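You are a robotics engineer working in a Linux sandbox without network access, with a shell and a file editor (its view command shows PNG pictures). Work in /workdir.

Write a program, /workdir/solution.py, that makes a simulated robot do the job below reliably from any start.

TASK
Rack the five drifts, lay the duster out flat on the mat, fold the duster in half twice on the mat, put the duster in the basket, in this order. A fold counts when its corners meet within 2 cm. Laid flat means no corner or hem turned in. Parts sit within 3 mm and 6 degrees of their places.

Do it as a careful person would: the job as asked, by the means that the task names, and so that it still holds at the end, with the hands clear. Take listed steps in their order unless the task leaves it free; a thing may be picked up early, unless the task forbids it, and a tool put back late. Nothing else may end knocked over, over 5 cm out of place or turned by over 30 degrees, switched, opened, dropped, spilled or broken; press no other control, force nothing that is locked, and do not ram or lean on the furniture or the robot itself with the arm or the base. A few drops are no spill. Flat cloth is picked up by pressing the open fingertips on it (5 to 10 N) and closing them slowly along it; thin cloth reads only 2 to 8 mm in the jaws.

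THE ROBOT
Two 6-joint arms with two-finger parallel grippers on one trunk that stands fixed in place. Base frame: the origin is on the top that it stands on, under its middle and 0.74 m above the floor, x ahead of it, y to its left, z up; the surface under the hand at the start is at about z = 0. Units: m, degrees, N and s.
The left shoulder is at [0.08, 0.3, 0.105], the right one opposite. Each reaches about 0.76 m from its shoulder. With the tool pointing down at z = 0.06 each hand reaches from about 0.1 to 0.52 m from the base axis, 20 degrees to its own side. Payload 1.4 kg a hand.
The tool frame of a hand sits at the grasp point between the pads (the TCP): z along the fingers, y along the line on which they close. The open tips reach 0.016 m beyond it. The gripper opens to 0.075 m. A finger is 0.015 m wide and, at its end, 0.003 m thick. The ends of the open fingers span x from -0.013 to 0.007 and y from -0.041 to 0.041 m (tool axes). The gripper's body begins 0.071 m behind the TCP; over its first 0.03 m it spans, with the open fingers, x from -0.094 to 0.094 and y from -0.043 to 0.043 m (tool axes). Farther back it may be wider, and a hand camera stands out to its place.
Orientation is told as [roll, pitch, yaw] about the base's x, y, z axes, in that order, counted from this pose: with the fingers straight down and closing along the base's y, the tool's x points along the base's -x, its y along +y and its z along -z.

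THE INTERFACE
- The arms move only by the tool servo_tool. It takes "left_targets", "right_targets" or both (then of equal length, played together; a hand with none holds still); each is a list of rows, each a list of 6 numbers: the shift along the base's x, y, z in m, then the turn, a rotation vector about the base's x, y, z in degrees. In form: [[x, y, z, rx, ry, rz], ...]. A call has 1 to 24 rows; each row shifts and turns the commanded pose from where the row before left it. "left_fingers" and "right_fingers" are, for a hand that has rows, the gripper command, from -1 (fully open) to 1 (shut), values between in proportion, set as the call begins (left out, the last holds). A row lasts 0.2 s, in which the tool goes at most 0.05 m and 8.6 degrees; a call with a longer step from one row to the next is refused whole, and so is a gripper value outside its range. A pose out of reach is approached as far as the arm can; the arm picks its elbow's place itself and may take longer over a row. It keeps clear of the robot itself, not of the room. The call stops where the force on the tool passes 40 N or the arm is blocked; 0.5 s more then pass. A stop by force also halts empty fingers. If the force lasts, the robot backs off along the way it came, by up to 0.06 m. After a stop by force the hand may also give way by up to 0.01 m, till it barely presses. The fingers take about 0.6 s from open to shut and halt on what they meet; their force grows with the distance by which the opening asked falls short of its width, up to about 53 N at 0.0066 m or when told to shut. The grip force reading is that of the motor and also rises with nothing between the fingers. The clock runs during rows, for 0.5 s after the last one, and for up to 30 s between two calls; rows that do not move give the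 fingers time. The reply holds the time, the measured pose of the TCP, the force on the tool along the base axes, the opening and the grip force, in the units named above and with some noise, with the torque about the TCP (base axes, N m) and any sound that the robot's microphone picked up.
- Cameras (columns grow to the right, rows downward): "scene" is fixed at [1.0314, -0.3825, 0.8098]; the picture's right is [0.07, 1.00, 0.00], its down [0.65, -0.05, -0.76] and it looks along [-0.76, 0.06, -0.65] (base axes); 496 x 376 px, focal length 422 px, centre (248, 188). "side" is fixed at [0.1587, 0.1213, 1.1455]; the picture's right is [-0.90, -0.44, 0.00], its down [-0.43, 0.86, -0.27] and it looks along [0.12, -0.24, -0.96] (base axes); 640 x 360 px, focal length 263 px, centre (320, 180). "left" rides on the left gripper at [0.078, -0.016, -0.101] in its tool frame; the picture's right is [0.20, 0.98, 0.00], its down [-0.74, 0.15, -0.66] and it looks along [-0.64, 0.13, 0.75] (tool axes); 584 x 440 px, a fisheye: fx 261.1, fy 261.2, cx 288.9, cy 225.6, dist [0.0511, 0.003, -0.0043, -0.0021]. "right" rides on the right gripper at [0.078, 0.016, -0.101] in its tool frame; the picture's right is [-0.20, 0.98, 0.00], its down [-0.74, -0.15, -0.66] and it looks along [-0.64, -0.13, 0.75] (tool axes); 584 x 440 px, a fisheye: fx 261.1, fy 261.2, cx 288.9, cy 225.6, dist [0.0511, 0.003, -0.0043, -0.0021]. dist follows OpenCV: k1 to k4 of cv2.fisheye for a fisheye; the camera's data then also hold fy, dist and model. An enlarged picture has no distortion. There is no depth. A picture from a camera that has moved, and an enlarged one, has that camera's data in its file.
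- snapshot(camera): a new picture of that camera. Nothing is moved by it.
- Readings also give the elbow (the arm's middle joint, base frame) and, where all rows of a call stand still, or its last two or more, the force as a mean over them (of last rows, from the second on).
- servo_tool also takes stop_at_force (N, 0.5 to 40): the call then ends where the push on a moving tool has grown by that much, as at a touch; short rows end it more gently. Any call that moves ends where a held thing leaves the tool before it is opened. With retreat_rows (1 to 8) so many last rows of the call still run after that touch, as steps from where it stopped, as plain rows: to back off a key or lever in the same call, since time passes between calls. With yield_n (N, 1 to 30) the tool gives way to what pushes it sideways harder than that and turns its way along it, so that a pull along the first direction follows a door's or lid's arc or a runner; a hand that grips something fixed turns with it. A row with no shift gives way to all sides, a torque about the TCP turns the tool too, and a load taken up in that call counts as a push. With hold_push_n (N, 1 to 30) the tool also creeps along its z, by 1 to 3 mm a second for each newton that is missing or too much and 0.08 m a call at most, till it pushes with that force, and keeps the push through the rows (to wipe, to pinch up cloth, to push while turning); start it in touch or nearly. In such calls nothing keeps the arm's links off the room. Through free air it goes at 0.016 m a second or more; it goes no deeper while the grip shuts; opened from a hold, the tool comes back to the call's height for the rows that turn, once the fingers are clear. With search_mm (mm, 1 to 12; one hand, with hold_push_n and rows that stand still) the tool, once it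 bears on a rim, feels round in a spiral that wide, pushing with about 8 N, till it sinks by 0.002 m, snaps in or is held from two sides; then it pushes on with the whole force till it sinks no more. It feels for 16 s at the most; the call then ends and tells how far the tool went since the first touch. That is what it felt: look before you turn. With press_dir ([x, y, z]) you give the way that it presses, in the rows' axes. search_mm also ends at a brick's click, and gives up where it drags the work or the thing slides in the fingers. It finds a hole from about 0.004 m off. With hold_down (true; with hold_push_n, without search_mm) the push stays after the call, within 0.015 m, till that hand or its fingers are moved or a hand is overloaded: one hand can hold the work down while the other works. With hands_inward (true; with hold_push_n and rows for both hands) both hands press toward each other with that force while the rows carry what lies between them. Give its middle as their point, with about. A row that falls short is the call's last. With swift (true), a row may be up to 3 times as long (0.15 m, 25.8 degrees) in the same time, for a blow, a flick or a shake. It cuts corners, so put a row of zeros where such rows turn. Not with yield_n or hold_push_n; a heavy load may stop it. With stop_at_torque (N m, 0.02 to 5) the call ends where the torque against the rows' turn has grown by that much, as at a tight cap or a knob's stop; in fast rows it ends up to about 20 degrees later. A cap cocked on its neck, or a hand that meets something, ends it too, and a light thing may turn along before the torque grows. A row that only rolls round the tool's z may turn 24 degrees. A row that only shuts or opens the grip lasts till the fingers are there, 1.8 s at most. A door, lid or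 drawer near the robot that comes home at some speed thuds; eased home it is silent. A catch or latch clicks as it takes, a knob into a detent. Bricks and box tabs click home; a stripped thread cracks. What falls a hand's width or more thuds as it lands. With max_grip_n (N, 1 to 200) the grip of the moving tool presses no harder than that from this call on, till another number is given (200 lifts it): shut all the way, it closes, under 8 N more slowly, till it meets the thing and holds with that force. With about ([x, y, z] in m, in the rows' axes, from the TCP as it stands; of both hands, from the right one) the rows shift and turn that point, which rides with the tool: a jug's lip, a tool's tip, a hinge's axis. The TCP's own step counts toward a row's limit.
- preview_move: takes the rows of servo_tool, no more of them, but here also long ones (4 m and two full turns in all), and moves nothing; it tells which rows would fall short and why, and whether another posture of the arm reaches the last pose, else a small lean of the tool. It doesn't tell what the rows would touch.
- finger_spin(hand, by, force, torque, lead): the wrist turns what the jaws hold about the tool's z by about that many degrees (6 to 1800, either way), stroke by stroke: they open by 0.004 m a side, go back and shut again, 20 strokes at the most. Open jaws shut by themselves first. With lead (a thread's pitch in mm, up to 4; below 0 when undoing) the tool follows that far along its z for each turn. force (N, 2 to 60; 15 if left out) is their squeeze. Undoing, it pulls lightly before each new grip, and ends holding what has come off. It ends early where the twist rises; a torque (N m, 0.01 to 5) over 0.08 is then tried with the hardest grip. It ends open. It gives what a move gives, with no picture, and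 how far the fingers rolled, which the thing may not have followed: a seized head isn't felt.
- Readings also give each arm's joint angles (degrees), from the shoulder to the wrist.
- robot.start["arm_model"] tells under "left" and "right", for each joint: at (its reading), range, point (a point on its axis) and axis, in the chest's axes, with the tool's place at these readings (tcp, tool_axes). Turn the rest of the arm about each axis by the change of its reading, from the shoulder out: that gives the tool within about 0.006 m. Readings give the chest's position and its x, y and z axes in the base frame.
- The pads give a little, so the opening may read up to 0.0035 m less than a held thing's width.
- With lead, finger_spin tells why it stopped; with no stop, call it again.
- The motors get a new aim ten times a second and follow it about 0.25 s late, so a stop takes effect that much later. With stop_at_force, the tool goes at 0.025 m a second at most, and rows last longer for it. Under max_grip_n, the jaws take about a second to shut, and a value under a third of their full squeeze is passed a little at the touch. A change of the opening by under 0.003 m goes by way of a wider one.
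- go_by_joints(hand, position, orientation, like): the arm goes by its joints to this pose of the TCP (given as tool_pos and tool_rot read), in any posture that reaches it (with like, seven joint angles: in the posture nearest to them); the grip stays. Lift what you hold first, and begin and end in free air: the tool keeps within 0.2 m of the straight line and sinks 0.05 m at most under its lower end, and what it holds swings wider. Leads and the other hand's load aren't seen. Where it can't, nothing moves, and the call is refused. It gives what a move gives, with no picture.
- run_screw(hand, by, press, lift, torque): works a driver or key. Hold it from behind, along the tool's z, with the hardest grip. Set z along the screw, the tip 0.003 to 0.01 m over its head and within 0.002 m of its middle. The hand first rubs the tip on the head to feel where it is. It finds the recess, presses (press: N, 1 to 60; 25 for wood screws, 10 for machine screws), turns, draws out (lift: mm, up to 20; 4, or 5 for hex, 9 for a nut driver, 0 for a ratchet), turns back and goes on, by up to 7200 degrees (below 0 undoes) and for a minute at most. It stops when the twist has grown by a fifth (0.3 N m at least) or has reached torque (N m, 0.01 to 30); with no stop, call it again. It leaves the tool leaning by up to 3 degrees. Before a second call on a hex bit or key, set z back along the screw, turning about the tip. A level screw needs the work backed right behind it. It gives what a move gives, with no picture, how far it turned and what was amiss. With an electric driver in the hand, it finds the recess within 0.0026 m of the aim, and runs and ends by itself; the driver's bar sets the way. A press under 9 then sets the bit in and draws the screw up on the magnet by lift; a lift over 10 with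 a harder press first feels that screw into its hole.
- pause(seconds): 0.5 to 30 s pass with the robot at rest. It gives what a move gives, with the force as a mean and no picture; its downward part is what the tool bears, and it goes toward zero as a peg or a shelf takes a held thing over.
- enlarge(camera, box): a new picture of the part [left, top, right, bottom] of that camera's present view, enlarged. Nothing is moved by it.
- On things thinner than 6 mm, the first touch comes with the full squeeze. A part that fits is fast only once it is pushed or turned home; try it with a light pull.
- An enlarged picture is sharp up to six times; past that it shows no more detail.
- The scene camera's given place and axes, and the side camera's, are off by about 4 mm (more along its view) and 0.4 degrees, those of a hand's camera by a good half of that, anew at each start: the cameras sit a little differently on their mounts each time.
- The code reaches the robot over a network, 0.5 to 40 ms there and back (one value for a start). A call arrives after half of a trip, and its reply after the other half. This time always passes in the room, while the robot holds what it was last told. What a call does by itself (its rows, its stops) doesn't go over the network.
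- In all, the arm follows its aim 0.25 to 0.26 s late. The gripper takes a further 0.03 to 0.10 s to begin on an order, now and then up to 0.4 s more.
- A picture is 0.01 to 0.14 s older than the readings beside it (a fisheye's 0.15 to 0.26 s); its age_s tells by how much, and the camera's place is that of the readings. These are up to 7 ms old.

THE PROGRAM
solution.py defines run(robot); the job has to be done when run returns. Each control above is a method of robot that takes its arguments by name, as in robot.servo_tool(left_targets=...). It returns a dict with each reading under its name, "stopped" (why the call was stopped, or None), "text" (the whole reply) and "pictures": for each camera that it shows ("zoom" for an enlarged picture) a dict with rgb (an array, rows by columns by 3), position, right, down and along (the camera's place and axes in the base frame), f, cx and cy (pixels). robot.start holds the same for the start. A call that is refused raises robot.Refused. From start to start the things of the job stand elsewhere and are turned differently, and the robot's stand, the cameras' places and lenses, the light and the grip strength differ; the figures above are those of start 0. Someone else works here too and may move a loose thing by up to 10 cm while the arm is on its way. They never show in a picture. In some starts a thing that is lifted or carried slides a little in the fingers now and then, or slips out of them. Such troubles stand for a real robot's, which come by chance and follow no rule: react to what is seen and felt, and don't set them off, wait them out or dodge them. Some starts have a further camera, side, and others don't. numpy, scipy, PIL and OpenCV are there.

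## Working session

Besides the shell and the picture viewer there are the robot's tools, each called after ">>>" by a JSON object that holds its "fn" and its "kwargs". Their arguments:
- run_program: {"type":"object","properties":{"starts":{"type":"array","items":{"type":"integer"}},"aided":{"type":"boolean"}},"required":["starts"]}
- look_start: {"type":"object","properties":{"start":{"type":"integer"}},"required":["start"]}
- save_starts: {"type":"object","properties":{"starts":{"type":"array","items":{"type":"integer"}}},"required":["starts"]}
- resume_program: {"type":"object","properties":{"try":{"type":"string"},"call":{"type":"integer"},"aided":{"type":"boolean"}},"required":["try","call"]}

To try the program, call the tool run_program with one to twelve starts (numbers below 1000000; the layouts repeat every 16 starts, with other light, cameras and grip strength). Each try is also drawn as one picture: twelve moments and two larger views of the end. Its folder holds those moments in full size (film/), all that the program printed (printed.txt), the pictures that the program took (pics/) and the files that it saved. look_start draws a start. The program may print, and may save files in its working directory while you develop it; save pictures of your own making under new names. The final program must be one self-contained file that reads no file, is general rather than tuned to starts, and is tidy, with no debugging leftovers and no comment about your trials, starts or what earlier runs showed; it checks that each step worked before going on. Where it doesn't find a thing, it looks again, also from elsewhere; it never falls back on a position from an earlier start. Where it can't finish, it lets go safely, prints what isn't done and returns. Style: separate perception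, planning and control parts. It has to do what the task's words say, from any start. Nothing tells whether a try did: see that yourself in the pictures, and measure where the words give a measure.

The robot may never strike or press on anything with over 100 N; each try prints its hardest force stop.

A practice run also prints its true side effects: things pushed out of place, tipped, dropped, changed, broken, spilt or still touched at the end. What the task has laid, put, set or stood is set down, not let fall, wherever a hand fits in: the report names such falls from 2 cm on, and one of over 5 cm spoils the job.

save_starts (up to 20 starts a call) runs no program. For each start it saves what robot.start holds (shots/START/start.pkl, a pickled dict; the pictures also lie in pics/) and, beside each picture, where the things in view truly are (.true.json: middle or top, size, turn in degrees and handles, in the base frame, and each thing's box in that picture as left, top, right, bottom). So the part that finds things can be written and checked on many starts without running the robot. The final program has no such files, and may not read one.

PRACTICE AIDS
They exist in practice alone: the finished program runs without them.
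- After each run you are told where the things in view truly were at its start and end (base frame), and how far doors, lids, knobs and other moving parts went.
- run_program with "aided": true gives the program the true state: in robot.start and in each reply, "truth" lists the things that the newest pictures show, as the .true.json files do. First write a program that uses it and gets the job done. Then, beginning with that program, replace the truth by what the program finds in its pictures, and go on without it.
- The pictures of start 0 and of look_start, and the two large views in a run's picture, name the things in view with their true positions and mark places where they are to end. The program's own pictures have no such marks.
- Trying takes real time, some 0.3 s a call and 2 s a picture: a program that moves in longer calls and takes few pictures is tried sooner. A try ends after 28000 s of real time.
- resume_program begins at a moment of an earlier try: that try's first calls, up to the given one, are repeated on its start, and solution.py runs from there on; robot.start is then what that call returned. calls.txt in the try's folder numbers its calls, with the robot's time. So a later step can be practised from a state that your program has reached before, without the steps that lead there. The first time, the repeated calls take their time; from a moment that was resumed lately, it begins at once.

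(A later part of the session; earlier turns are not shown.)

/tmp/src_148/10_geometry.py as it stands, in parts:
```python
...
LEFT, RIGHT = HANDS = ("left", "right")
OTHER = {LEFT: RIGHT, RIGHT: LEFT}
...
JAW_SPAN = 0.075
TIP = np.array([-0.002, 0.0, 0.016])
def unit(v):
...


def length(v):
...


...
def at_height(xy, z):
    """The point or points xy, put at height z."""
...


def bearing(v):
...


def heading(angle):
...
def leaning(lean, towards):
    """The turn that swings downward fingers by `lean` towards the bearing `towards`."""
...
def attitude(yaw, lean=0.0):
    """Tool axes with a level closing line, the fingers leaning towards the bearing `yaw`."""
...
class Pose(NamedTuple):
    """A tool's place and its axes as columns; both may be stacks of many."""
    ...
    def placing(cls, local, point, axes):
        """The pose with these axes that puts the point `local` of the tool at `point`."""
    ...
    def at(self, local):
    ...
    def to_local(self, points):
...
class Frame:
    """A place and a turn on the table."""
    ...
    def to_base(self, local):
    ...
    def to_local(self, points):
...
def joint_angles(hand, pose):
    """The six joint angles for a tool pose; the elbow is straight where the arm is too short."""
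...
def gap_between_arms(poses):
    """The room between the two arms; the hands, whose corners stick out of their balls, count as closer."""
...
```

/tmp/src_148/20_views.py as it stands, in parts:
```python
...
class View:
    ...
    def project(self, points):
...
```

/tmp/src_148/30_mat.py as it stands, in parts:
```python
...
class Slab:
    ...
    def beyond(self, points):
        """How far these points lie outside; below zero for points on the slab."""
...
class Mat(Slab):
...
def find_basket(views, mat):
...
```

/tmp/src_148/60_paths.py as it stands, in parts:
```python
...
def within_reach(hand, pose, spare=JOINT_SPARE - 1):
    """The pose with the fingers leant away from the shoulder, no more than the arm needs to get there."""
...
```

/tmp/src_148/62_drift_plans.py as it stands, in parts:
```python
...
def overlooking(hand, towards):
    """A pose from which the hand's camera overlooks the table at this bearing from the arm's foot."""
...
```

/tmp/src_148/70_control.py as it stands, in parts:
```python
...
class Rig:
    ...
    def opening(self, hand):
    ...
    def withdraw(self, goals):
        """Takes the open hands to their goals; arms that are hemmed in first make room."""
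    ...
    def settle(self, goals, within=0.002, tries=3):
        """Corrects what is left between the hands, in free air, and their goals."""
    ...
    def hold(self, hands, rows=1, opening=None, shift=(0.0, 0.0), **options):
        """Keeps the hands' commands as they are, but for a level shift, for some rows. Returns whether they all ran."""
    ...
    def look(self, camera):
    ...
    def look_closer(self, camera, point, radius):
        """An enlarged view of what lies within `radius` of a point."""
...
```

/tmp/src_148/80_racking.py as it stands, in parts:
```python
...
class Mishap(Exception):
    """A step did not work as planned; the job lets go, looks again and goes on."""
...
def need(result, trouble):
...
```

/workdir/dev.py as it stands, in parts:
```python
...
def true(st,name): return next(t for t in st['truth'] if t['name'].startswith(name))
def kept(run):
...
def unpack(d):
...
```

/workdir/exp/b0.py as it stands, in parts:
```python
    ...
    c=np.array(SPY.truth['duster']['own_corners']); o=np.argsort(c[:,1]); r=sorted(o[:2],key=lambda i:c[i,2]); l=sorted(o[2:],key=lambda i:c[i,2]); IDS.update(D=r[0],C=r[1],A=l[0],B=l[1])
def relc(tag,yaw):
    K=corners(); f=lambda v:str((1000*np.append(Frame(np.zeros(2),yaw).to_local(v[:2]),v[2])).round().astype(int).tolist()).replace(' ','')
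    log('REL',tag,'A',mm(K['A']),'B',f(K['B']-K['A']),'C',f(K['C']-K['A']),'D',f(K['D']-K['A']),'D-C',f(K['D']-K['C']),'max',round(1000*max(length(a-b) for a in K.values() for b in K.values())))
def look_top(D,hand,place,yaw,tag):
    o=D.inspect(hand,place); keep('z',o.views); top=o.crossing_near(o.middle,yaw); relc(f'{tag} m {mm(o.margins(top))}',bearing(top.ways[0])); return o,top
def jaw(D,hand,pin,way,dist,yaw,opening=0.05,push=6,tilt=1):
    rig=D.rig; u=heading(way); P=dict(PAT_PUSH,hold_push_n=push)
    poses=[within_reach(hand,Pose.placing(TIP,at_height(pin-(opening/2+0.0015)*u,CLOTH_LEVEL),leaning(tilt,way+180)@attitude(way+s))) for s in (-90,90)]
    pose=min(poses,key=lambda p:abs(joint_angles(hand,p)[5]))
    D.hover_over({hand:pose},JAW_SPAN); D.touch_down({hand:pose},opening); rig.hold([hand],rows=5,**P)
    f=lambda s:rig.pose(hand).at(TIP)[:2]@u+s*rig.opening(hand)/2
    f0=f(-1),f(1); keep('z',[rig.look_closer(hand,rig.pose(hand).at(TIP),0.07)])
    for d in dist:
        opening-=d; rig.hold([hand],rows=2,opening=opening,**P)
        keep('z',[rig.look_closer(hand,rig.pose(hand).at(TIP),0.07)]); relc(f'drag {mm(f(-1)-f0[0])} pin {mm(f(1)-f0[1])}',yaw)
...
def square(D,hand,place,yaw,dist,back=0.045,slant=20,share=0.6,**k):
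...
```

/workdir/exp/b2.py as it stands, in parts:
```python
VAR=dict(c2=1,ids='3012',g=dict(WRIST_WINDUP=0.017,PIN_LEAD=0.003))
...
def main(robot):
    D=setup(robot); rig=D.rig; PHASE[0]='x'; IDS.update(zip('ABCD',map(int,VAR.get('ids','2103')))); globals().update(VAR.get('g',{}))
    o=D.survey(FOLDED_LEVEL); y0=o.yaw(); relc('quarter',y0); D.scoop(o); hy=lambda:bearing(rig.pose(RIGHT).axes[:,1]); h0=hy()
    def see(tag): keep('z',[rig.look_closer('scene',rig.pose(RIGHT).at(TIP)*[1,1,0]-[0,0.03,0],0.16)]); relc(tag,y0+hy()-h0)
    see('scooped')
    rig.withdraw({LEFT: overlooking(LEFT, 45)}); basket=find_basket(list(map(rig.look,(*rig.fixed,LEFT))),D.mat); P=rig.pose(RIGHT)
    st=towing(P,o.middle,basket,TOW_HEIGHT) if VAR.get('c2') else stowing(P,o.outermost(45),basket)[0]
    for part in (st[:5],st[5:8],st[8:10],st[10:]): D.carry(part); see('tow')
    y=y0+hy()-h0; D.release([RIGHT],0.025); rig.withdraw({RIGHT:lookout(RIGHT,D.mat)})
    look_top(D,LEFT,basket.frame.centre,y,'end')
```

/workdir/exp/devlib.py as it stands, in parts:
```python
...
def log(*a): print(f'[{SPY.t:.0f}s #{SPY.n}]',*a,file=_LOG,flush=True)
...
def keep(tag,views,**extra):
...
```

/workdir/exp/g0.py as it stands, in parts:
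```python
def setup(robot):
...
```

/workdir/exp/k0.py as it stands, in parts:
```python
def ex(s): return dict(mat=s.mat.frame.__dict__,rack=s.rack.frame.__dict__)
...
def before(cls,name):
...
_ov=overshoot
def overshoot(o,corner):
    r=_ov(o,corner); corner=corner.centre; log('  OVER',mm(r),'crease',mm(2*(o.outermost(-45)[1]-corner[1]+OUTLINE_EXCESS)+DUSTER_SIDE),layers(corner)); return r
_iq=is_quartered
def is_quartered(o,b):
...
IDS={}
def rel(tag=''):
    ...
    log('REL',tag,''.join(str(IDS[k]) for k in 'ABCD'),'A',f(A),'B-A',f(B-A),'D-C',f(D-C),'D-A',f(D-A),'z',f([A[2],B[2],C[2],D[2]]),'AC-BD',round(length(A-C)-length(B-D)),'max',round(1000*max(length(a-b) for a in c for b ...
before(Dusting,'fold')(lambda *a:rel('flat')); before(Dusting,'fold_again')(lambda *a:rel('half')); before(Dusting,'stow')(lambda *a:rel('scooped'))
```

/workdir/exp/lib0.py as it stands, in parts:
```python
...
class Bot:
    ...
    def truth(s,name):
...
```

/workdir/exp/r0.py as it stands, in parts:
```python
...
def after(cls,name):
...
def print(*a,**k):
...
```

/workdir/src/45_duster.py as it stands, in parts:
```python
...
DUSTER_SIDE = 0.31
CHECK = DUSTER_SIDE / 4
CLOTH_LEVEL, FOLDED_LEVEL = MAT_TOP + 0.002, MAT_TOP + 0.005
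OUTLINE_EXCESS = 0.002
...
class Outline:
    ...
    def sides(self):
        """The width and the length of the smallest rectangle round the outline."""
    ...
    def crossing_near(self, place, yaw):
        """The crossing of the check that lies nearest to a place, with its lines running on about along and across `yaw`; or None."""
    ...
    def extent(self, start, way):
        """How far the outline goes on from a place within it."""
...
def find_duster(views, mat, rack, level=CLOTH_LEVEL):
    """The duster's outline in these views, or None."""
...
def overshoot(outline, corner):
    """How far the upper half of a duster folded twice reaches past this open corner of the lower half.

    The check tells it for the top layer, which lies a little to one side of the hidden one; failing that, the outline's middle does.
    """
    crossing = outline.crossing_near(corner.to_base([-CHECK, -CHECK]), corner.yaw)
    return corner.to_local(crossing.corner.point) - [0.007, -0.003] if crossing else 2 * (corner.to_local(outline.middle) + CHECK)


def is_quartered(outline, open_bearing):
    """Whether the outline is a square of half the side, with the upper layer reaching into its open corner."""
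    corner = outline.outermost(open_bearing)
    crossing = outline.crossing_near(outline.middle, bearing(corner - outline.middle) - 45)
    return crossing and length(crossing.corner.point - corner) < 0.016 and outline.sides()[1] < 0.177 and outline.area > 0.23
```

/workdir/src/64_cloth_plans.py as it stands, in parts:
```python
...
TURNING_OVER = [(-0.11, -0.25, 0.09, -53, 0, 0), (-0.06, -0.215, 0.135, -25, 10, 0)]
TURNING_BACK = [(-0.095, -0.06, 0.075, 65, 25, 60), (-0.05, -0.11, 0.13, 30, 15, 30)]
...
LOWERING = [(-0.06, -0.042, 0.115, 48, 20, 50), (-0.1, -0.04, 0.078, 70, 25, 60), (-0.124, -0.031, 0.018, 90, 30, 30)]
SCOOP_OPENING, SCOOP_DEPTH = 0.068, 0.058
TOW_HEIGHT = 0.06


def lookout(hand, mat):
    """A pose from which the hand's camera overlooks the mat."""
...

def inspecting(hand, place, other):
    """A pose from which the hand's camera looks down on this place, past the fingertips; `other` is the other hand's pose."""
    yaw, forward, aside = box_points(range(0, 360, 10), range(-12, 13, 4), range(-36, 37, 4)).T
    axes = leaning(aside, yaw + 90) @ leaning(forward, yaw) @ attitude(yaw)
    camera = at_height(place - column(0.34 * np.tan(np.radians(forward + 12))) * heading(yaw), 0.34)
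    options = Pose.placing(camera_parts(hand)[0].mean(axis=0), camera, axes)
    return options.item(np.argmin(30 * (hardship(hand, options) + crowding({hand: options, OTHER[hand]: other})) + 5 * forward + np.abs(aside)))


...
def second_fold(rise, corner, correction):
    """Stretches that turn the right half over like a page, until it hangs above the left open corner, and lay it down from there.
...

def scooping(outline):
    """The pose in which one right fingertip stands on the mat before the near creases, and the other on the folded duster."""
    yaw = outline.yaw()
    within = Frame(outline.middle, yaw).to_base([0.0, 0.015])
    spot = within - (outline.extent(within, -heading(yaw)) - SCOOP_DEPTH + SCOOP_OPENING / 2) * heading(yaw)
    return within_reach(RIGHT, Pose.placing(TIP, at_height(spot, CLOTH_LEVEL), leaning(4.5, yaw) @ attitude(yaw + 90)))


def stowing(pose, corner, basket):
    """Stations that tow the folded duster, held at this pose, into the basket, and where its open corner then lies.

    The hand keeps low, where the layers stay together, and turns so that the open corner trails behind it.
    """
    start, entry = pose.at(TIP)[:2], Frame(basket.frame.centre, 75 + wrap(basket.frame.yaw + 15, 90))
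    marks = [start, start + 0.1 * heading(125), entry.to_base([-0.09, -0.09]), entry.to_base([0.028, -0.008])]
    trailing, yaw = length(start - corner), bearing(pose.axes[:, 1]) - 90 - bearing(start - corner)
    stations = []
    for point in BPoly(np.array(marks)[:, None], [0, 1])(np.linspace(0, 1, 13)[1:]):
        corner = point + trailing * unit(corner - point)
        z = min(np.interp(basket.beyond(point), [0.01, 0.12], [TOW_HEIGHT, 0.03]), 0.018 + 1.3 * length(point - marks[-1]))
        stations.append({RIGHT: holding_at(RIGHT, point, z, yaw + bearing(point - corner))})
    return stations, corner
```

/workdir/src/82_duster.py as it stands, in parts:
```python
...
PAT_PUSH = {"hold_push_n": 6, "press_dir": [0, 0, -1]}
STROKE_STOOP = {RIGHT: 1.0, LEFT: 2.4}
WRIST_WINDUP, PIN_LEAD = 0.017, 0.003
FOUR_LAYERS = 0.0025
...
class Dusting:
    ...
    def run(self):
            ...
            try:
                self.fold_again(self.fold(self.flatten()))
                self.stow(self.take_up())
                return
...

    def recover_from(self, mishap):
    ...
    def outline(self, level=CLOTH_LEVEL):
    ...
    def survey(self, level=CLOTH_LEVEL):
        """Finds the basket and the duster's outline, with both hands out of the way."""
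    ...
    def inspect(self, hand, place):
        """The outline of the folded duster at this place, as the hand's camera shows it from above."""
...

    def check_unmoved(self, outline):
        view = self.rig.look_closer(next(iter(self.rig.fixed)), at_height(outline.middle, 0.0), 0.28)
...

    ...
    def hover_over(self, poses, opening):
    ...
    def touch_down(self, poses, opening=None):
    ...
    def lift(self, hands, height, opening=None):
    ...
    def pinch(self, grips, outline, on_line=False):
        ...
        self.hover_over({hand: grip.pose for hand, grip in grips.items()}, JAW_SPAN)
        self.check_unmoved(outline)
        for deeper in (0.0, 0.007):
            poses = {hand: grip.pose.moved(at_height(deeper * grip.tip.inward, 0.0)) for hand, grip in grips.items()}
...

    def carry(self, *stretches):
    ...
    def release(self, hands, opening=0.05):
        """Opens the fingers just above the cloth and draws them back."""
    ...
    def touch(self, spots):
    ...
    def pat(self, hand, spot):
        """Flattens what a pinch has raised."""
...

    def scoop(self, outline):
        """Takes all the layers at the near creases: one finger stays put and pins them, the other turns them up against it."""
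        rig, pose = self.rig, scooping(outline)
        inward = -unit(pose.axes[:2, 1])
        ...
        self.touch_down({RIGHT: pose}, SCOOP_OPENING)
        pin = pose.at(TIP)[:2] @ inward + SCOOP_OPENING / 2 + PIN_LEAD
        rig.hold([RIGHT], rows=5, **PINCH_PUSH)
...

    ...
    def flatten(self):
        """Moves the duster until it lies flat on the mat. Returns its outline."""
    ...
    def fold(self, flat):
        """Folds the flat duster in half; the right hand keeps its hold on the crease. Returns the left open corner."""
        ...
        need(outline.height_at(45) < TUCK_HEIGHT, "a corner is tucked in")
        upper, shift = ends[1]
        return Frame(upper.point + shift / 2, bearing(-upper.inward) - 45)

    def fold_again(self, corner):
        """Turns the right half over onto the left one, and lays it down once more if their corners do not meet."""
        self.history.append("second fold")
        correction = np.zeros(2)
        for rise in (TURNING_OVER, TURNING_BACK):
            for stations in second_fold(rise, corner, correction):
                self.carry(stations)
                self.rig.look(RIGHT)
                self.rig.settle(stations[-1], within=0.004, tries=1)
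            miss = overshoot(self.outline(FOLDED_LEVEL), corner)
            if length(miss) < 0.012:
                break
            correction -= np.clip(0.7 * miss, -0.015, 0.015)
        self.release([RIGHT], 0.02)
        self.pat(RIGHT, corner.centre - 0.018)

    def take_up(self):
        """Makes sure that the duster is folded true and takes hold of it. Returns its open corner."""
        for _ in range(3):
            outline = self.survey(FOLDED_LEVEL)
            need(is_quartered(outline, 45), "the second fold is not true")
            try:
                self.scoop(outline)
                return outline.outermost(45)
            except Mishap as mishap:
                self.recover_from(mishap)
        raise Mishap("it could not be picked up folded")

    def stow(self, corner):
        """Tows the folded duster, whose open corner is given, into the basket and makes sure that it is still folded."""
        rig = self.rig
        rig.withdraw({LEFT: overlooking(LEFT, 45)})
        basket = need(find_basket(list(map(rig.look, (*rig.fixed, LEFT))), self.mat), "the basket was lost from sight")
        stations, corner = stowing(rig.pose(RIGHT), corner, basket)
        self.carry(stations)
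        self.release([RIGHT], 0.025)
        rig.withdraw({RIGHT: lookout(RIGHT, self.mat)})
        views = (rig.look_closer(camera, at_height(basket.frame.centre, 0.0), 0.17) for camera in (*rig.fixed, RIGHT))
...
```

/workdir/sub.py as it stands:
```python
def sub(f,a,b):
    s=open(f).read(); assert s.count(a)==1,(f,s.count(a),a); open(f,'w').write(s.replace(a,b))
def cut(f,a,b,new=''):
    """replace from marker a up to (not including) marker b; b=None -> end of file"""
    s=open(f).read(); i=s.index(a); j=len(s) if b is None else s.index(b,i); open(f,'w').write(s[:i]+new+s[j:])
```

>>> {"fn": "resume_program", "kwargs": {"try": "149_start146", "call": 501, "aided": true}}

```text
start 146: the program ran to its end; ended at 767 s after 51 calls; force stops 0; side effects: none; picture: runs/152_start146/film.png
truly, at the start (base frame, m): red bearing drift middle [0.355, -0.641, 0.025], turned 169.0 degrees; purple bearing drift middle [0.279, -0.804, 0.025], turned -100.0 degrees; blue bearing drift middle [0.417, -0.64, 0.025], turned -56.0 degrees; green bearing drift middle [0.401, -0.736, 0.025], turned -115.0 degrees; orange bearing drift middle [0.352, -0.593, 0.025], turned -52.0 degrees; duster middle [0.257, -0.333, 0.027], its own corners [[0.227, -0.379, 0.005], [0.162, -0.323, 0.005], [0.284, -0.336, 0.065], [0.33, -0.383, 0.004]], 20% lying open; mat top [0.22, -0.3, 0.003], turned 90.0 degrees; cloth basket top [0.294, 0.088, 0.004], turned 102.0 degrees; basket middle [0.294, 0.088, 0.02], turned 102.0 degrees; clipboard middle [-0.105, -0.72, 0.009], turned 176.0 degrees
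truly, at the end (base frame, m): red bearing drift middle [0.227, -0.683, 0.033], turned 154.0 degrees; purple bearing drift middle [0.227, -0.635, 0.033], turned -95.0 degrees; blue bearing drift middle [0.227, -0.587, 0.033], turned -77.0 degrees; green bearing drift middle [0.175, -0.663, 0.033], turned -138.0 degrees; orange bearing drift middle [0.175, -0.607, 0.033], turned -52.0 degrees; duster middle [0.317, -0.183, 0.008], its own corners [[0.377, -0.098, 0.004], [0.387, -0.104, 0.004], [0.393, -0.109, 0.004], [0.39, -0.117, 0.015]], 26% lying open; mat top [0.22, -0.3, 0.003], turned 90.0 degrees; cloth basket top [0.294, 0.088, 0.004], turned 102.0 degrees; basket middle [0.294, 0.088, 0.02], turned 102.0 degrees
real 133 cpu 5
```

```bash
cd /workdir && ./rl 5 380
```

```text
08:31:37
#13]   press {'left': ([360.6, -149.9, 6.5], 5.8, -12.8)}
#14]   press {'left': ([360.5, -148.9, 6.6], 5.3, -14.2)}
#15] left [-5.0, 9.9] told [-5.1, 10.9] 2103 A [393,-108,4] B-A [1,-5,4] D-C [3,5,-14] D-A [1,-314,0] z [4,8,18,4] max 319
#16]   press {'left': ([360.2, -147.9, 6.8], 4.8, -15.5)}
#17] left [-4.7, 8.9] told [-10.1, 20.7] 2103 A [393,-108,4] B-A [1,-5,4] D-C [3,5,-14] D-A [1,-314,0] z [4,8,18,4] max 319
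#18]   press {'left': ([358.1, -143.6, 7.0], 4.0, -16.2)}
#19] left [-2.5, 4.5] told [-14.7, 29.6] 2103 A [393,-109,4] B-A [-2,0,8] D-C [2,0,-16] D-A [1,-313,0] z [4,12,20,4] max 313
#20]   press {'left': ([357.3, -141.8, 6.9], 3.9, -16.6)}
#21] left [-1.8, 2.7] told [-17.3, 34.1] 2103 A [393,-109,4] B-A [-4,2,11] D-C [3,-4,-17] D-A [1,-313,0] z [4,15,21,4] max 315
#22]   press {'left': ([356.7, -141.1, 7.0], 4.8, -17.2)}
#23] left [-1.2, 2.1] told [-19.5, 37.5] 2103 A [393,-109,4] B-A [-5,3,13] D-C [3,-5,-18] D-A [1,-313,0] z [4,17,22,4] max 316
#26] lifted 2103 A [393,-109,4] B-A [-6,5,2] D-C [4,-8,-18] D-A [1,-313,0] z [4,6,22,4] max 318
#27] half 2103 A [393,-110,4] B-A [-6,6,2] D-C [4,-8,-18] D-A [1,-312,0] z [4,6,22,4] max 318
#39]   OVER [-6.2, -6.2] crease -1.3 [[-12, 13, 4], [-2, 7, 4], [4, 2, 4], [0, -6, 18]] max 26 xy 22
#47]   press {'right': ([369.5, -128.6, 4.2], 7.3, 0.3)}
#51] end m [0.0, 16.3] A [393.0, -109.0, 4.0] B [-6,5,0] C [-16,11,0] D [-3,-8,11] D-C [13,-19,11] max 26
#51] SAY real 133 cpu 5
```

View /workdir/my/m.png

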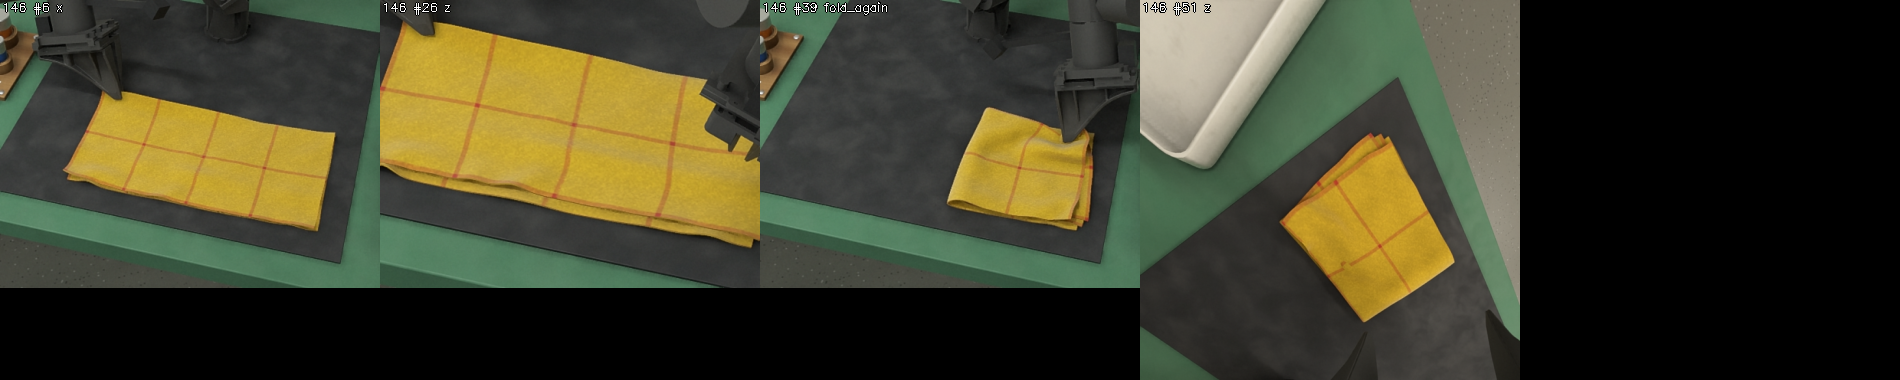

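```bash
cd /workdir
python3 - <<'E'
from sub import *
sub('exp/b2.py',"    o=D.survey(FOLDED_LEVEL); y0","    if 'sq' in VAR: square(D,RIGHT,np.array(SPY.truth['duster']['centre'][:2]),0,**VAR['sq'])\n    o=D.survey(FOLDED_LEVEL); y0")
E
./var b2 "sq=dict(dist=[0.012,0.012],back=0.058,slant=35,opening=0.06),g=dict(WRIST_WINDUP=0.013,PIN_LEAD=0.0)" "a0 b0"
```

```text
(no output)
```

>>> {"fn": "resume_program", "kwargs": {"try": "152_start146", "call": 552, "aided": true}}

```text
start 146: the program ran to its end; ended at 779 s after 10 calls; force stops 0; side effects: none; picture: runs/153_start146/film.png
truly, at the start (base frame, m): red bearing drift middle [0.355, -0.641, 0.025], turned 169.0 degrees; purple bearing drift middle [0.279, -0.804, 0.025], turned -100.0 degrees; blue bearing drift middle [0.417, -0.64, 0.025], turned -56.0 degrees; green bearing drift middle [0.401, -0.736, 0.025], turned -115.0 degrees; orange bearing drift middle [0.352, -0.593, 0.025], turned -52.0 degrees; duster middle [0.257, -0.333, 0.027], its own corners [[0.227, -0.379, 0.005], [0.162, -0.323, 0.005], [0.284, -0.336, 0.065], [0.33, -0.383, 0.004]], 20% lying open; mat top [0.22, -0.3, 0.003], turned 90.0 degrees; cloth basket top [0.294, 0.088, 0.004], turned 102.0 degrees; basket middle [0.294, 0.088, 0.02], turned 102.0 degrees; clipboard middle [-0.105, -0.72, 0.009], turned 176.0 degrees
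truly, at the end (base frame, m): red bearing drift middle [0.227, -0.683, 0.033], turned 154.0 degrees; purple bearing drift middle [0.227, -0.635, 0.033], turned -95.0 degrees; blue bearing drift middle [0.227, -0.587, 0.033], turned -77.0 degrees; green bearing drift middle [0.175, -0.663, 0.033], turned -138.0 degrees; orange bearing drift middle [0.175, -0.607, 0.033], turned -52.0 degrees; duster middle [0.317, -0.183, 0.008], its own corners [[0.377, -0.098, 0.004], [0.387, -0.104, 0.004], [0.393, -0.109, 0.004], [0.39, -0.117, 0.015]], 26% lying open; mat top [0.22, -0.3, 0.003], turned 90.0 degrees; cloth basket top [0.294, 0.088, 0.004], turned 102.0 degrees; basket middle [0.294, 0.088, 0.02], turned 102.0 degrees
CRASH Mishap('the way was blocked') [('square', 2576), ('jaw', 2566), ('hover_over', 2063), ('need', 1838)]
real 9 cpu 2
```

```bash
cd /workdir && ./rl 6 300 | grep -v press
```

```text
08:34:18
#8] before m [0.1, 17.6] A [393.0, -109.0, 4.0] B [-6,5,0] C [-16,11,0] D [-3,-8,11] D-C [13,-19,11] max 26
#10] Traceback (most recent call last):
#10] SAY CRASH Mishap('the way was blocked') [('square', 2576), ('jaw', 2566), ('hover_over', 2063), ('need', 1838)]
#10] SAY real 9 cpu 2
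```

View /workdir/my/m.png

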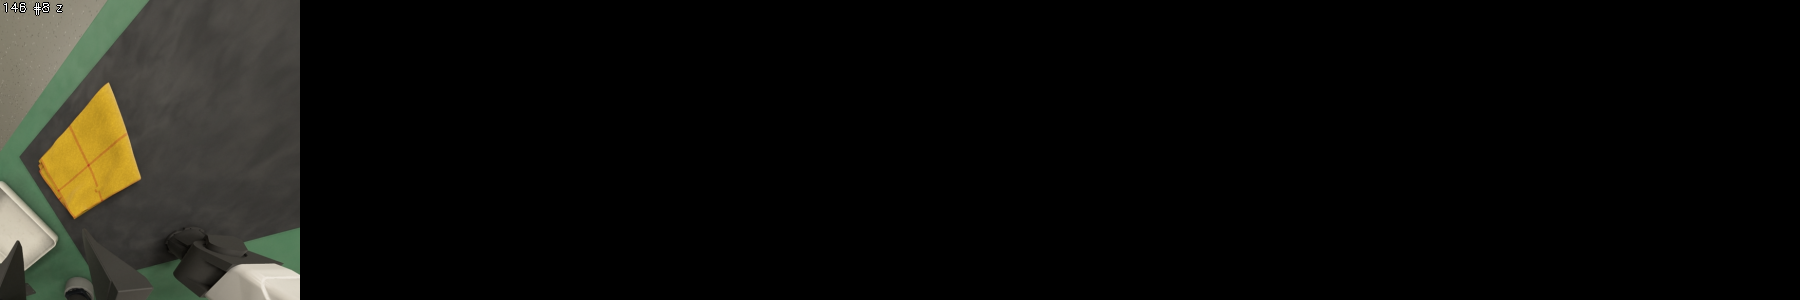

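```bash
cd /workdir && grep -v "^  " runs/153_start146/log.txt | cut -c1-330; tail -4 runs/153_start146/calls.txt | cut -c1-200; python3 - <<'E'
from dev import *
mat=Mat(Frame(np.array([0.22,-0.3]),0.0))
for place in ([0.317,-0.183],[0.312,-0.188]):
    P=inspecting(RIGHT,np.array(place),lookout(LEFT,mat)); print(P.at(TIP),joint_angles(RIGHT,P),gap_between_arms({RIGHT:P,LEFT:lookout(LEFT,mat)}))
v=unpack(kept('153_start146')[0][2][0]); print(v.position,v.axes[:,2],v.focal,v.rgb.shape,v.centre, v.project(np.array([0.317,-0.183,0])))
E
```

```text
[776s #5]   txt: right hand out of reach, approached as far as the arm can: row 12 (row 12: the arm would meet the other arm; short by 0.005 m and 3.0 degrees) [38.7, -1.9, 0.0, 68.7, 67.5, 52.5, 54.9] [54.3, -14.6, 0.0, 100.6, 79.0, 98.5, -99.1]
[777s #8] REL before m [0.1, 17.6] A [393.0, -109.0, 4.0] B [-6,5,0] C [-16,11,0] D [-3,-8,11] D-C [13,-19,11] max 26
[778s #9]   txt: right hand out of reach, approached as far as the arm can: row 1 (row 1: the arm would meet the other arm; short by 0.013 m and 7.0 degrees) [38.6, -1.9, 0.0, 68.7, 67.5, 52.5, 54.9] [54.3, -14.5, 0.0, 100.6, 79.0, 98.6, -99.4]
[779s #10]   txt: right hand out of reach, approached as far as the arm can: row 1 (row 1: the arm would meet the other arm; short by 0.012 m and 8.0 degrees) [38.6, -1.9, 0.0, 68.7, 67.5, 52.5, 54.9] [54.3, -14.5, 0.0, 100.5, 79.0, 98.6, -99.4]
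[779s #10] Traceback (most recent call last):
<run_path>.Mishap: the way was blocked

[779s #10] SAY CRASH Mishap('the way was blocked') [('square', 2576), ('jaw', 2566), ('hover_over', 2063), ('need', 1838)]
[779s #10] SAY real 9 cpu 2
559 777.1 s snapshot
560 777.2 s enlarge
561 778.4 s servo_tool
562 779.1 s servo_tool
[ 0.3075 -0.2457  0.1943] [ -2.4137 -20.2212 105.7559  79.4477  82.1403 107.3581] 0.09639944498491057
[ 0.3025 -0.2507  0.1943] [ -4.0453 -21.1294 106.2927  80.0426  81.7205 105.7656] 0.09929539876889762
[ 0.2981 -0.1876  0.325 ] [-0.2943  0.5008 -0.814 ] [228. 228.] (584, 584, 3) [ 94.3 488.4] [159.1284 331.8281]
```

```bash
cd /workdir && python3 - <<'E'
from sub import *
f='src/45_duster.py'
sub(f,"- [0.007, -0.003] if crossing","- [0.005, -0.007] if crossing")
cut(f,'def is_quartered',None,'''class Pack(NamedTuple):
    """The duster folded twice: its outline and the crossing on its top layer.

    The crossing's ways lead from the first and from the second crease to the hems.
    """
    outline: Outline
    top: Crossing

    @property
    def frame(self):
        return Frame(self.top.point, bearing(self.top.ways.sum(axis=0)) - 45)

    @property
    def margins(self):
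        return self.outline.margins(self.top)

    def is_true(self, spare):
        """Whether it is a square of half the side, with no layer sticking out by more than `spare`."""
        width, height = self.outline.sides() - DUSTER_SIDE / 2
        return length(self.margins) < spare and width > -spare / 2 and height < spare + 0.008


def find_pack(outline, yaw):
    """The pack within this outline, whose first crease faces away from about this bearing; or None."""
    top = outline and outline.crossing_near(outline.middle, yaw)
    return top and Pack(outline, top)
''')
f='src/64_cloth_plans.py'
cut(f,'def scooping','def stowing','''def easing(corner, shift):
    """Where a finger presses on the halved duster, and how far it draws the top layer past the lower corner, which lies at this shift.

    In the second fold this layer goes round the inside and would come out too long; so it shares its excess between both ends.
    """
    way = heading(corner.yaw + 112)
    return corner.to_base([-0.03, -0.035]), np.clip(0.01 + shift @ way, 0.005, 0.018) * way


def nudging(hand, pack):
    """The pose in which one fingertip pins the layers that stick out at the side, and the other stands on the top layer."""
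    frame = pack.frame
    within = frame.to_base([CHECK - 0.058, 0.0])
    margin = pack.outline.extent(within, pack.top.ways[1]) - CHECK - OUTLINE_EXCESS
    spot = within + (CHECK + max(0.7 * margin, 0.009)) * pack.top.ways[1] - (NUDGE_OPENING / 2 + 0.0015) * heading(frame.yaw + 125)
    options = (Pose.placing(TIP, at_height(spot, CLOTH_LEVEL), leaning(1, frame.yaw - 55) @ attitude(frame.yaw + yaw)) for yaw in (35, 215))
    return within_reach(hand, min(options, key=lambda pose: abs(joint_angles(hand, pose)[5])))


def scooping(pack):
    """The pose in which one right fingertip stands on the mat before the first crease, and the other on the pack."""
    yaw = pack.frame.yaw
    within = Frame(pack.outline.middle, yaw).to_base([0.0, 0.015])
    spot = within - (pack.outline.extent(within, -heading(yaw)) - SCOOP_DEPTH + SCOOP_OPENING / 2) * heading(yaw)
    return within_reach(RIGHT, Pose.placing(TIP, at_height(spot, CLOTH_LEVEL), leaning(4.5, yaw) @ attitude(yaw + 90)))


''')
sub(f,"into the basket, and where its open corner then lies.","into the basket.")
sub(f,"    return stations, corner","    return stations")
sub(f,"entry.to_base([0.028, -0.008])","entry.to_base([0.042, -0.008])")
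sub(f,'''"""A pose from which the hand's camera looks down on this place, past the fingertips; `other` is the other hand's pose."""''','''"""A pose from which the hand's camera looks down on this place, past the fingertips; `other` is the other hand's pose."""''')
f='src/82_duster.py'
sub(f,"WRIST_WINDUP, PIN_LEAD = 0.017, 0.003","WRIST_WINDUP = 0.013")
sub(f,"SCOOP_OPENING / 2 + PIN_LEAD","SCOOP_OPENING / 2")
sub(f,'''                self.fold_again(self.fold(self.flatten()))
                self.stow(self.take_up())''','''                self.stow(self.take_up(self.fold_again(self.fold(self.flatten()))))''')
cut(f,'    def inspect','    def check_unmoved','''    def inspect(self, hand, frame):
        """The pack that lies about at this frame, as the hand's camera shows it from above."""
        rig, aside = self.rig, overlooking(LEFT, 45) if hand == RIGHT else lookout(RIGHT, self.mat)
        rig.withdraw({hand: inspecting(hand, frame.centre, aside), OTHER[hand]: aside})
        self.views = [rig.look_closer(camera, at_height(frame.centre, 0.0), 0.14) for camera in (*rig.fixed, hand)]
        return need(find_pack(find_duster(self.views[-1:], self.mat, self.rack, FOLDED_LEVEL), frame.yaw), "it does not lie folded")

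''')
sub(f,'''    def scoop(self, outline):
        """Takes all the layers at the near creases: one finger stays put and pins them, the other turns them up against it."""
        rig, pose = self.rig, scooping(outline)''','''    def ease(self, hand, spot, shift):
        """Presses shut fingertips on the top layer and draws it a short way, step by step until the soft wrist has followed."""
        rig = self.rig
        self.touch({hand: spot})
        rig.hold([hand], rows=5, **PAT_PUSH)
        goal = rig.pose(hand).at(TIP)[:2] + shift
        for _ in range(8):
            left = goal - rig.pose(hand).at(TIP)[:2]
            if left @ unit(shift) < 0.003:
                break
            rig.hold([hand], rows=2, shift=min(length(left), 0.012) * unit(left), **PAT_PUSH)
        self.lift([hand], 0.05)

    def nudge(self, hand, pack):
        """Draws the pack's top layer towards the side at which lower ones stick out, by shutting the jaws part of the way."""
        pose = nudging(hand, pack)
        self.hover_over({hand: pose}, JAW_SPAN)
        self.check_unmoved(pack.outline)
        self.touch_down({hand: pose}, NUDGE_OPENING)
        self.rig.hold([hand], rows=5, **PAT_PUSH)
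        for share in (0.5, 1.0):
            self.rig.hold([hand], rows=2, opening=NUDGE_OPENING - share * min(2 * pack.margins[1] - 0.008, 0.026), **PAT_PUSH)
        self.lift([hand], 0.05)

    def scoop(self, pack):
        """Takes all the layers at the first crease: one finger stays put and pins them, the other turns them up against it."""
        rig, pose = self.rig, scooping(pack)''')
sub(f,'''        self.check_unmoved(outline)
        self.touch_down({RIGHT: pose}, SCOOP_OPENING)''','''        self.check_unmoved(pack.outline)
        self.touch_down({RIGHT: pose}, SCOOP_OPENING)''')
cut(f,'        upper, shift = ends[1]',None,'''        upper, shift = ends[1]
        corner = Frame(upper.point + shift / 2, bearing(-upper.inward) - 45)
        self.ease(LEFT, *easing(corner, shift))
        self.rig.withdraw({LEFT: lookout(LEFT, self.mat)})
        return Frame(corner.to_base(LANDING_AIM), corner.yaw)

    def fold_again(self, corner):
        """Turns the right half over onto the left one, and lays it down anew until their corners meet. Returns where the pack lies."""
        self.history.append("second fold")
        correction = np.zeros(2)
        for rise in (TURNING_OVER, TURNING_BACK, TURNING_BACK):
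            for stations in second_fold(rise, corner, correction):
                self.carry(stations)
                self.rig.look(RIGHT)
                self.rig.settle(stations[-1], within=0.004, tries=1)
            miss = overshoot(self.outline(FOLDED_LEVEL), corner)
            if length(miss) < 0.009:
                break
            correction -= np.clip(0.55 * miss, -0.012, 0.012)
        self.release([RIGHT], 0.02)
        self.pat(RIGHT, corner.to_base([-0.02, -0.018]))
        return Frame(corner.to_base([-CHECK, -CHECK]), corner.yaw)

    def square_up(self, hand, frame):
        """Evens out the layers of the pack that lies about at this frame, and makes sure that it is true. Returns it."""
        pack = self.inspect(hand, frame)
        for _ in range(2):
            if pack.margins[1] > 0.01 and pack.is_true(0.035):
                self.nudge(hand, pack)
                pack = self.inspect(hand, pack.frame)
        need(pack.is_true(0.014), "its corners do not meet")
        return pack

    def take_up(self, frame):
        """Takes hold of the pack that lies about at this frame, once it is true. Returns it as it lay."""
        for _ in range(3):
            pack = self.square_up(RIGHT, frame)
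            try:
                self.scoop(pack)
                return pack
            except Mishap as mishap:
                self.recover_from(mishap)
                frame = Frame(self.survey(FOLDED_LEVEL).middle, frame.yaw)
        raise Mishap("it could not be picked up folded")

    def stow(self, pack):
        """Tows the pack into the basket and makes sure that it is still true."""
        rig, grip = self.rig, self.rig.pose(RIGHT)
        basket = need(find_basket(list(map(rig.look, (*rig.fixed, LEFT))), self.mat), "the basket was lost from sight")
        self.carry(stowing(grip, pack.top.corner.point, basket))
        turned = bearing(rig.pose(RIGHT).axes[:, 1]) - bearing(grip.axes[:, 1])
        self.release([RIGHT], 0.025)
        pack = self.square_up(LEFT, Frame(basket.frame.centre, pack.frame.yaw + turned))
        need(basket.beyond(pack.outline.rim).max() < 0.005, "it does not lie in the basket")
''')
sub('src/64_cloth_plans.py','TOW_HEIGHT = 0.06\n','NUDGE_OPENING = 0.06\nTOW_HEIGHT = 0.06\n')
sub('src/64_cloth_plans.py','SCOOP_OPENING, SCOOP_DEPTH = 0.068','LANDING_AIM = (0.005, -0.004)\nSCOOP_OPENING, SCOOP_DEPTH = 0.068')
f='exp/k0.py'
cut(f,'_iq=is_quartered','IDS={}','''def relc(tag,yaw):
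    if not IDS or 'duster' not in SPY.truth: return log('REL',tag)
    c=np.array(SPY.truth['duster']['own_corners']); K={k:c[i] for k,i in IDS.items()}; f=lambda v:str((1000*np.append(Frame(np.zeros(2),yaw).to_local(v[:2]),v[2])).round().astype(int).tolist()).replace(' ','')
    log('REL',tag,'B',f(K['B']-K['A']),'C',f(K['C']-K['A']),'D',f(K['D']-K['A']),'D-C',f(K['D']-K['C']),'max',round(1000*max(length(a-b) for a in c for b in c)))
@after(Dusting,'inspect')
def _(s,r,hand,frame):
    keep('over_'+hand,s.views[::-1],yaw=frame.yaw,ids=dict(IDS),**ex(s)); relc(f"{'mat' if hand==RIGHT else 'basket'} m {(1000*r.margins).round()} s {(1000*r.outline.sides()).round()}",r.frame.yaw)
@after(Dusting,'scoop')
def _(s,r,pack): s.rig.look('scene'); relc(f'scooped {s.rig.opening(RIGHT)}',pack.frame.yaw)
@before(Dusting,'ease')
def _(s,*a): rel('half')
@after(Dusting,'ease')
def _(s,r,h,spot,shift): s.rig.look('scene'); rel(f'eased {round(1000*length(shift))}')
''')
sub(f,"; before(Dusting,'fold_again')(lambda *a:rel('half')); before(Dusting,'stow')(lambda *a:rel('scooped'))","")
cut(f,"    r=_ov(o,corner);","def relc","    r=_ov(o,corner); relc(f'laid {(1000*r).round()}',corner.yaw); return r\n")
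E
cat > exp/a1.py <<'E'
VAR=dict()
def main(robot):
    globals().update(VAR); D=setup(robot); D.history=['hem','back']
    D.stow(D.take_up(D.fold_again(D.fold(D.survey()))))
E
cat > exp/b4.py <<'E'
VAR=dict()
def main(robot):
    globals().update(VAR); D=setup(robot); IDS.update(zip('ABCD',map(int,VAR.get('ids','2103'))))
    D.stow(D.take_up(Frame(np.array(SPY.truth['duster']['centre'][:2]),0.0)))
E
./mk; ./var b4 ""; grep -n -A8 "^def overlooking" src/*.py | cut -c1-200
```

```text
src/62_drift_plans.py:98:def overlooking(hand, towards):
src/62_drift_plans.py-99-    """A pose from which the hand's camera overlooks the table at this bearing from the arm's foot."""
src/62_drift_plans.py-100-    return within_reach(hand, Pose(at_height(FOOT[hand] + 0.33 * heading(towards), 0.2), attitude(towards, 20.0)))
src/62_drift_plans.py-101-
src/62_drift_plans.py-102-
src/62_drift_plans.py-103-def clamped(loose):
src/62_drift_plans.py-104-    """A drift, given in tool axes, as it sits once the jaws have shut on it."""
src/62_drift_plans.py-105-    return Drift(loose.index, loose.centre * [1, 0, 1], unit(loose.axis * [1, 0, 1]))
```

>>> {"fn": "resume_program", "kwargs": {"try": "152_start146", "call": 552, "aided": true}}

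```text
start 146: the program ran to its end; ended at 858 s after 71 calls; force stops 0; side effects: none; picture: runs/154_start146/film.png
truly, at the start (base frame, m): red bearing drift middle [0.355, -0.641, 0.025], turned 169.0 degrees; purple bearing drift middle [0.279, -0.804, 0.025], turned -100.0 degrees; blue bearing drift middle [0.417, -0.64, 0.025], turned -56.0 degrees; green bearing drift middle [0.401, -0.736, 0.025], turned -115.0 degrees; orange bearing drift middle [0.352, -0.593, 0.025], turned -52.0 degrees; duster middle [0.257, -0.333, 0.027], its own corners [[0.227, -0.379, 0.005], [0.162, -0.323, 0.005], [0.284, -0.336, 0.065], [0.33, -0.383, 0.004]], 20% lying open; mat top [0.22, -0.3, 0.003], turned 90.0 degrees; cloth basket top [0.294, 0.088, 0.004], turned 102.0 degrees; basket middle [0.294, 0.088, 0.02], turned 102.0 degrees; clipboard middle [-0.105, -0.72, 0.009], turned 176.0 degrees
truly, at the end (base frame, m): red bearing drift middle [0.227, -0.683, 0.033], turned 154.0 degrees; purple bearing drift middle [0.227, -0.635, 0.033], turned -95.0 degrees; blue bearing drift middle [0.227, -0.587, 0.033], turned -77.0 degrees; green bearing drift middle [0.175, -0.663, 0.033], turned -138.0 degrees; orange bearing drift middle [0.175, -0.607, 0.033], turned -52.0 degrees; duster middle [0.289, 0.095, 0.009], its own corners [[0.377, 0.037, 0.005], [0.372, 0.032, 0.005], [0.368, 0.024, 0.005], [0.366, 0.034, 0.023]], 26% lying open; mat top [0.22, -0.3, 0.003], turned 90.0 degrees; cloth basket top [0.294, 0.088, 0.004], turned 102.0 degrees; basket middle [0.294, 0.088, 0.02], turned 102.0 degrees
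real 137 cpu 6
```

```bash
cd /workdir && ./rl 5 360 | grep -v press
```

```text
08:38:14
#9] mat m [ 0. 17.] s [164. 170.] B [-6,5,0] C [-16,11,0] D [-3,-8,11] D-C [13,-19,11] max 26
#25] mat m [ 0. 11.] s [165. 170.] B [-6,4,1] C [-17,9,1] D [-5,-3,14] D-C [12,-12,13] max 21
#41] mat m [ 0. 10.] s [165. 168.] B [-5,4,1] C [-18,9,1] D [-2,-3,16] D-C [16,-12,15] max 25
#59] scooped 0.0051 B [-4,4,0] C [-10,9,0] D [-4,-5,16] D-C [6,-14,16] max 22
#71] basket m [4. 8.] s [164. 168.] B [-8,5,0] C [-12,10,0] D [-10,-1,18] D-C [2,-11,18] max 21
#71] SAY real 137 cpu 6
```

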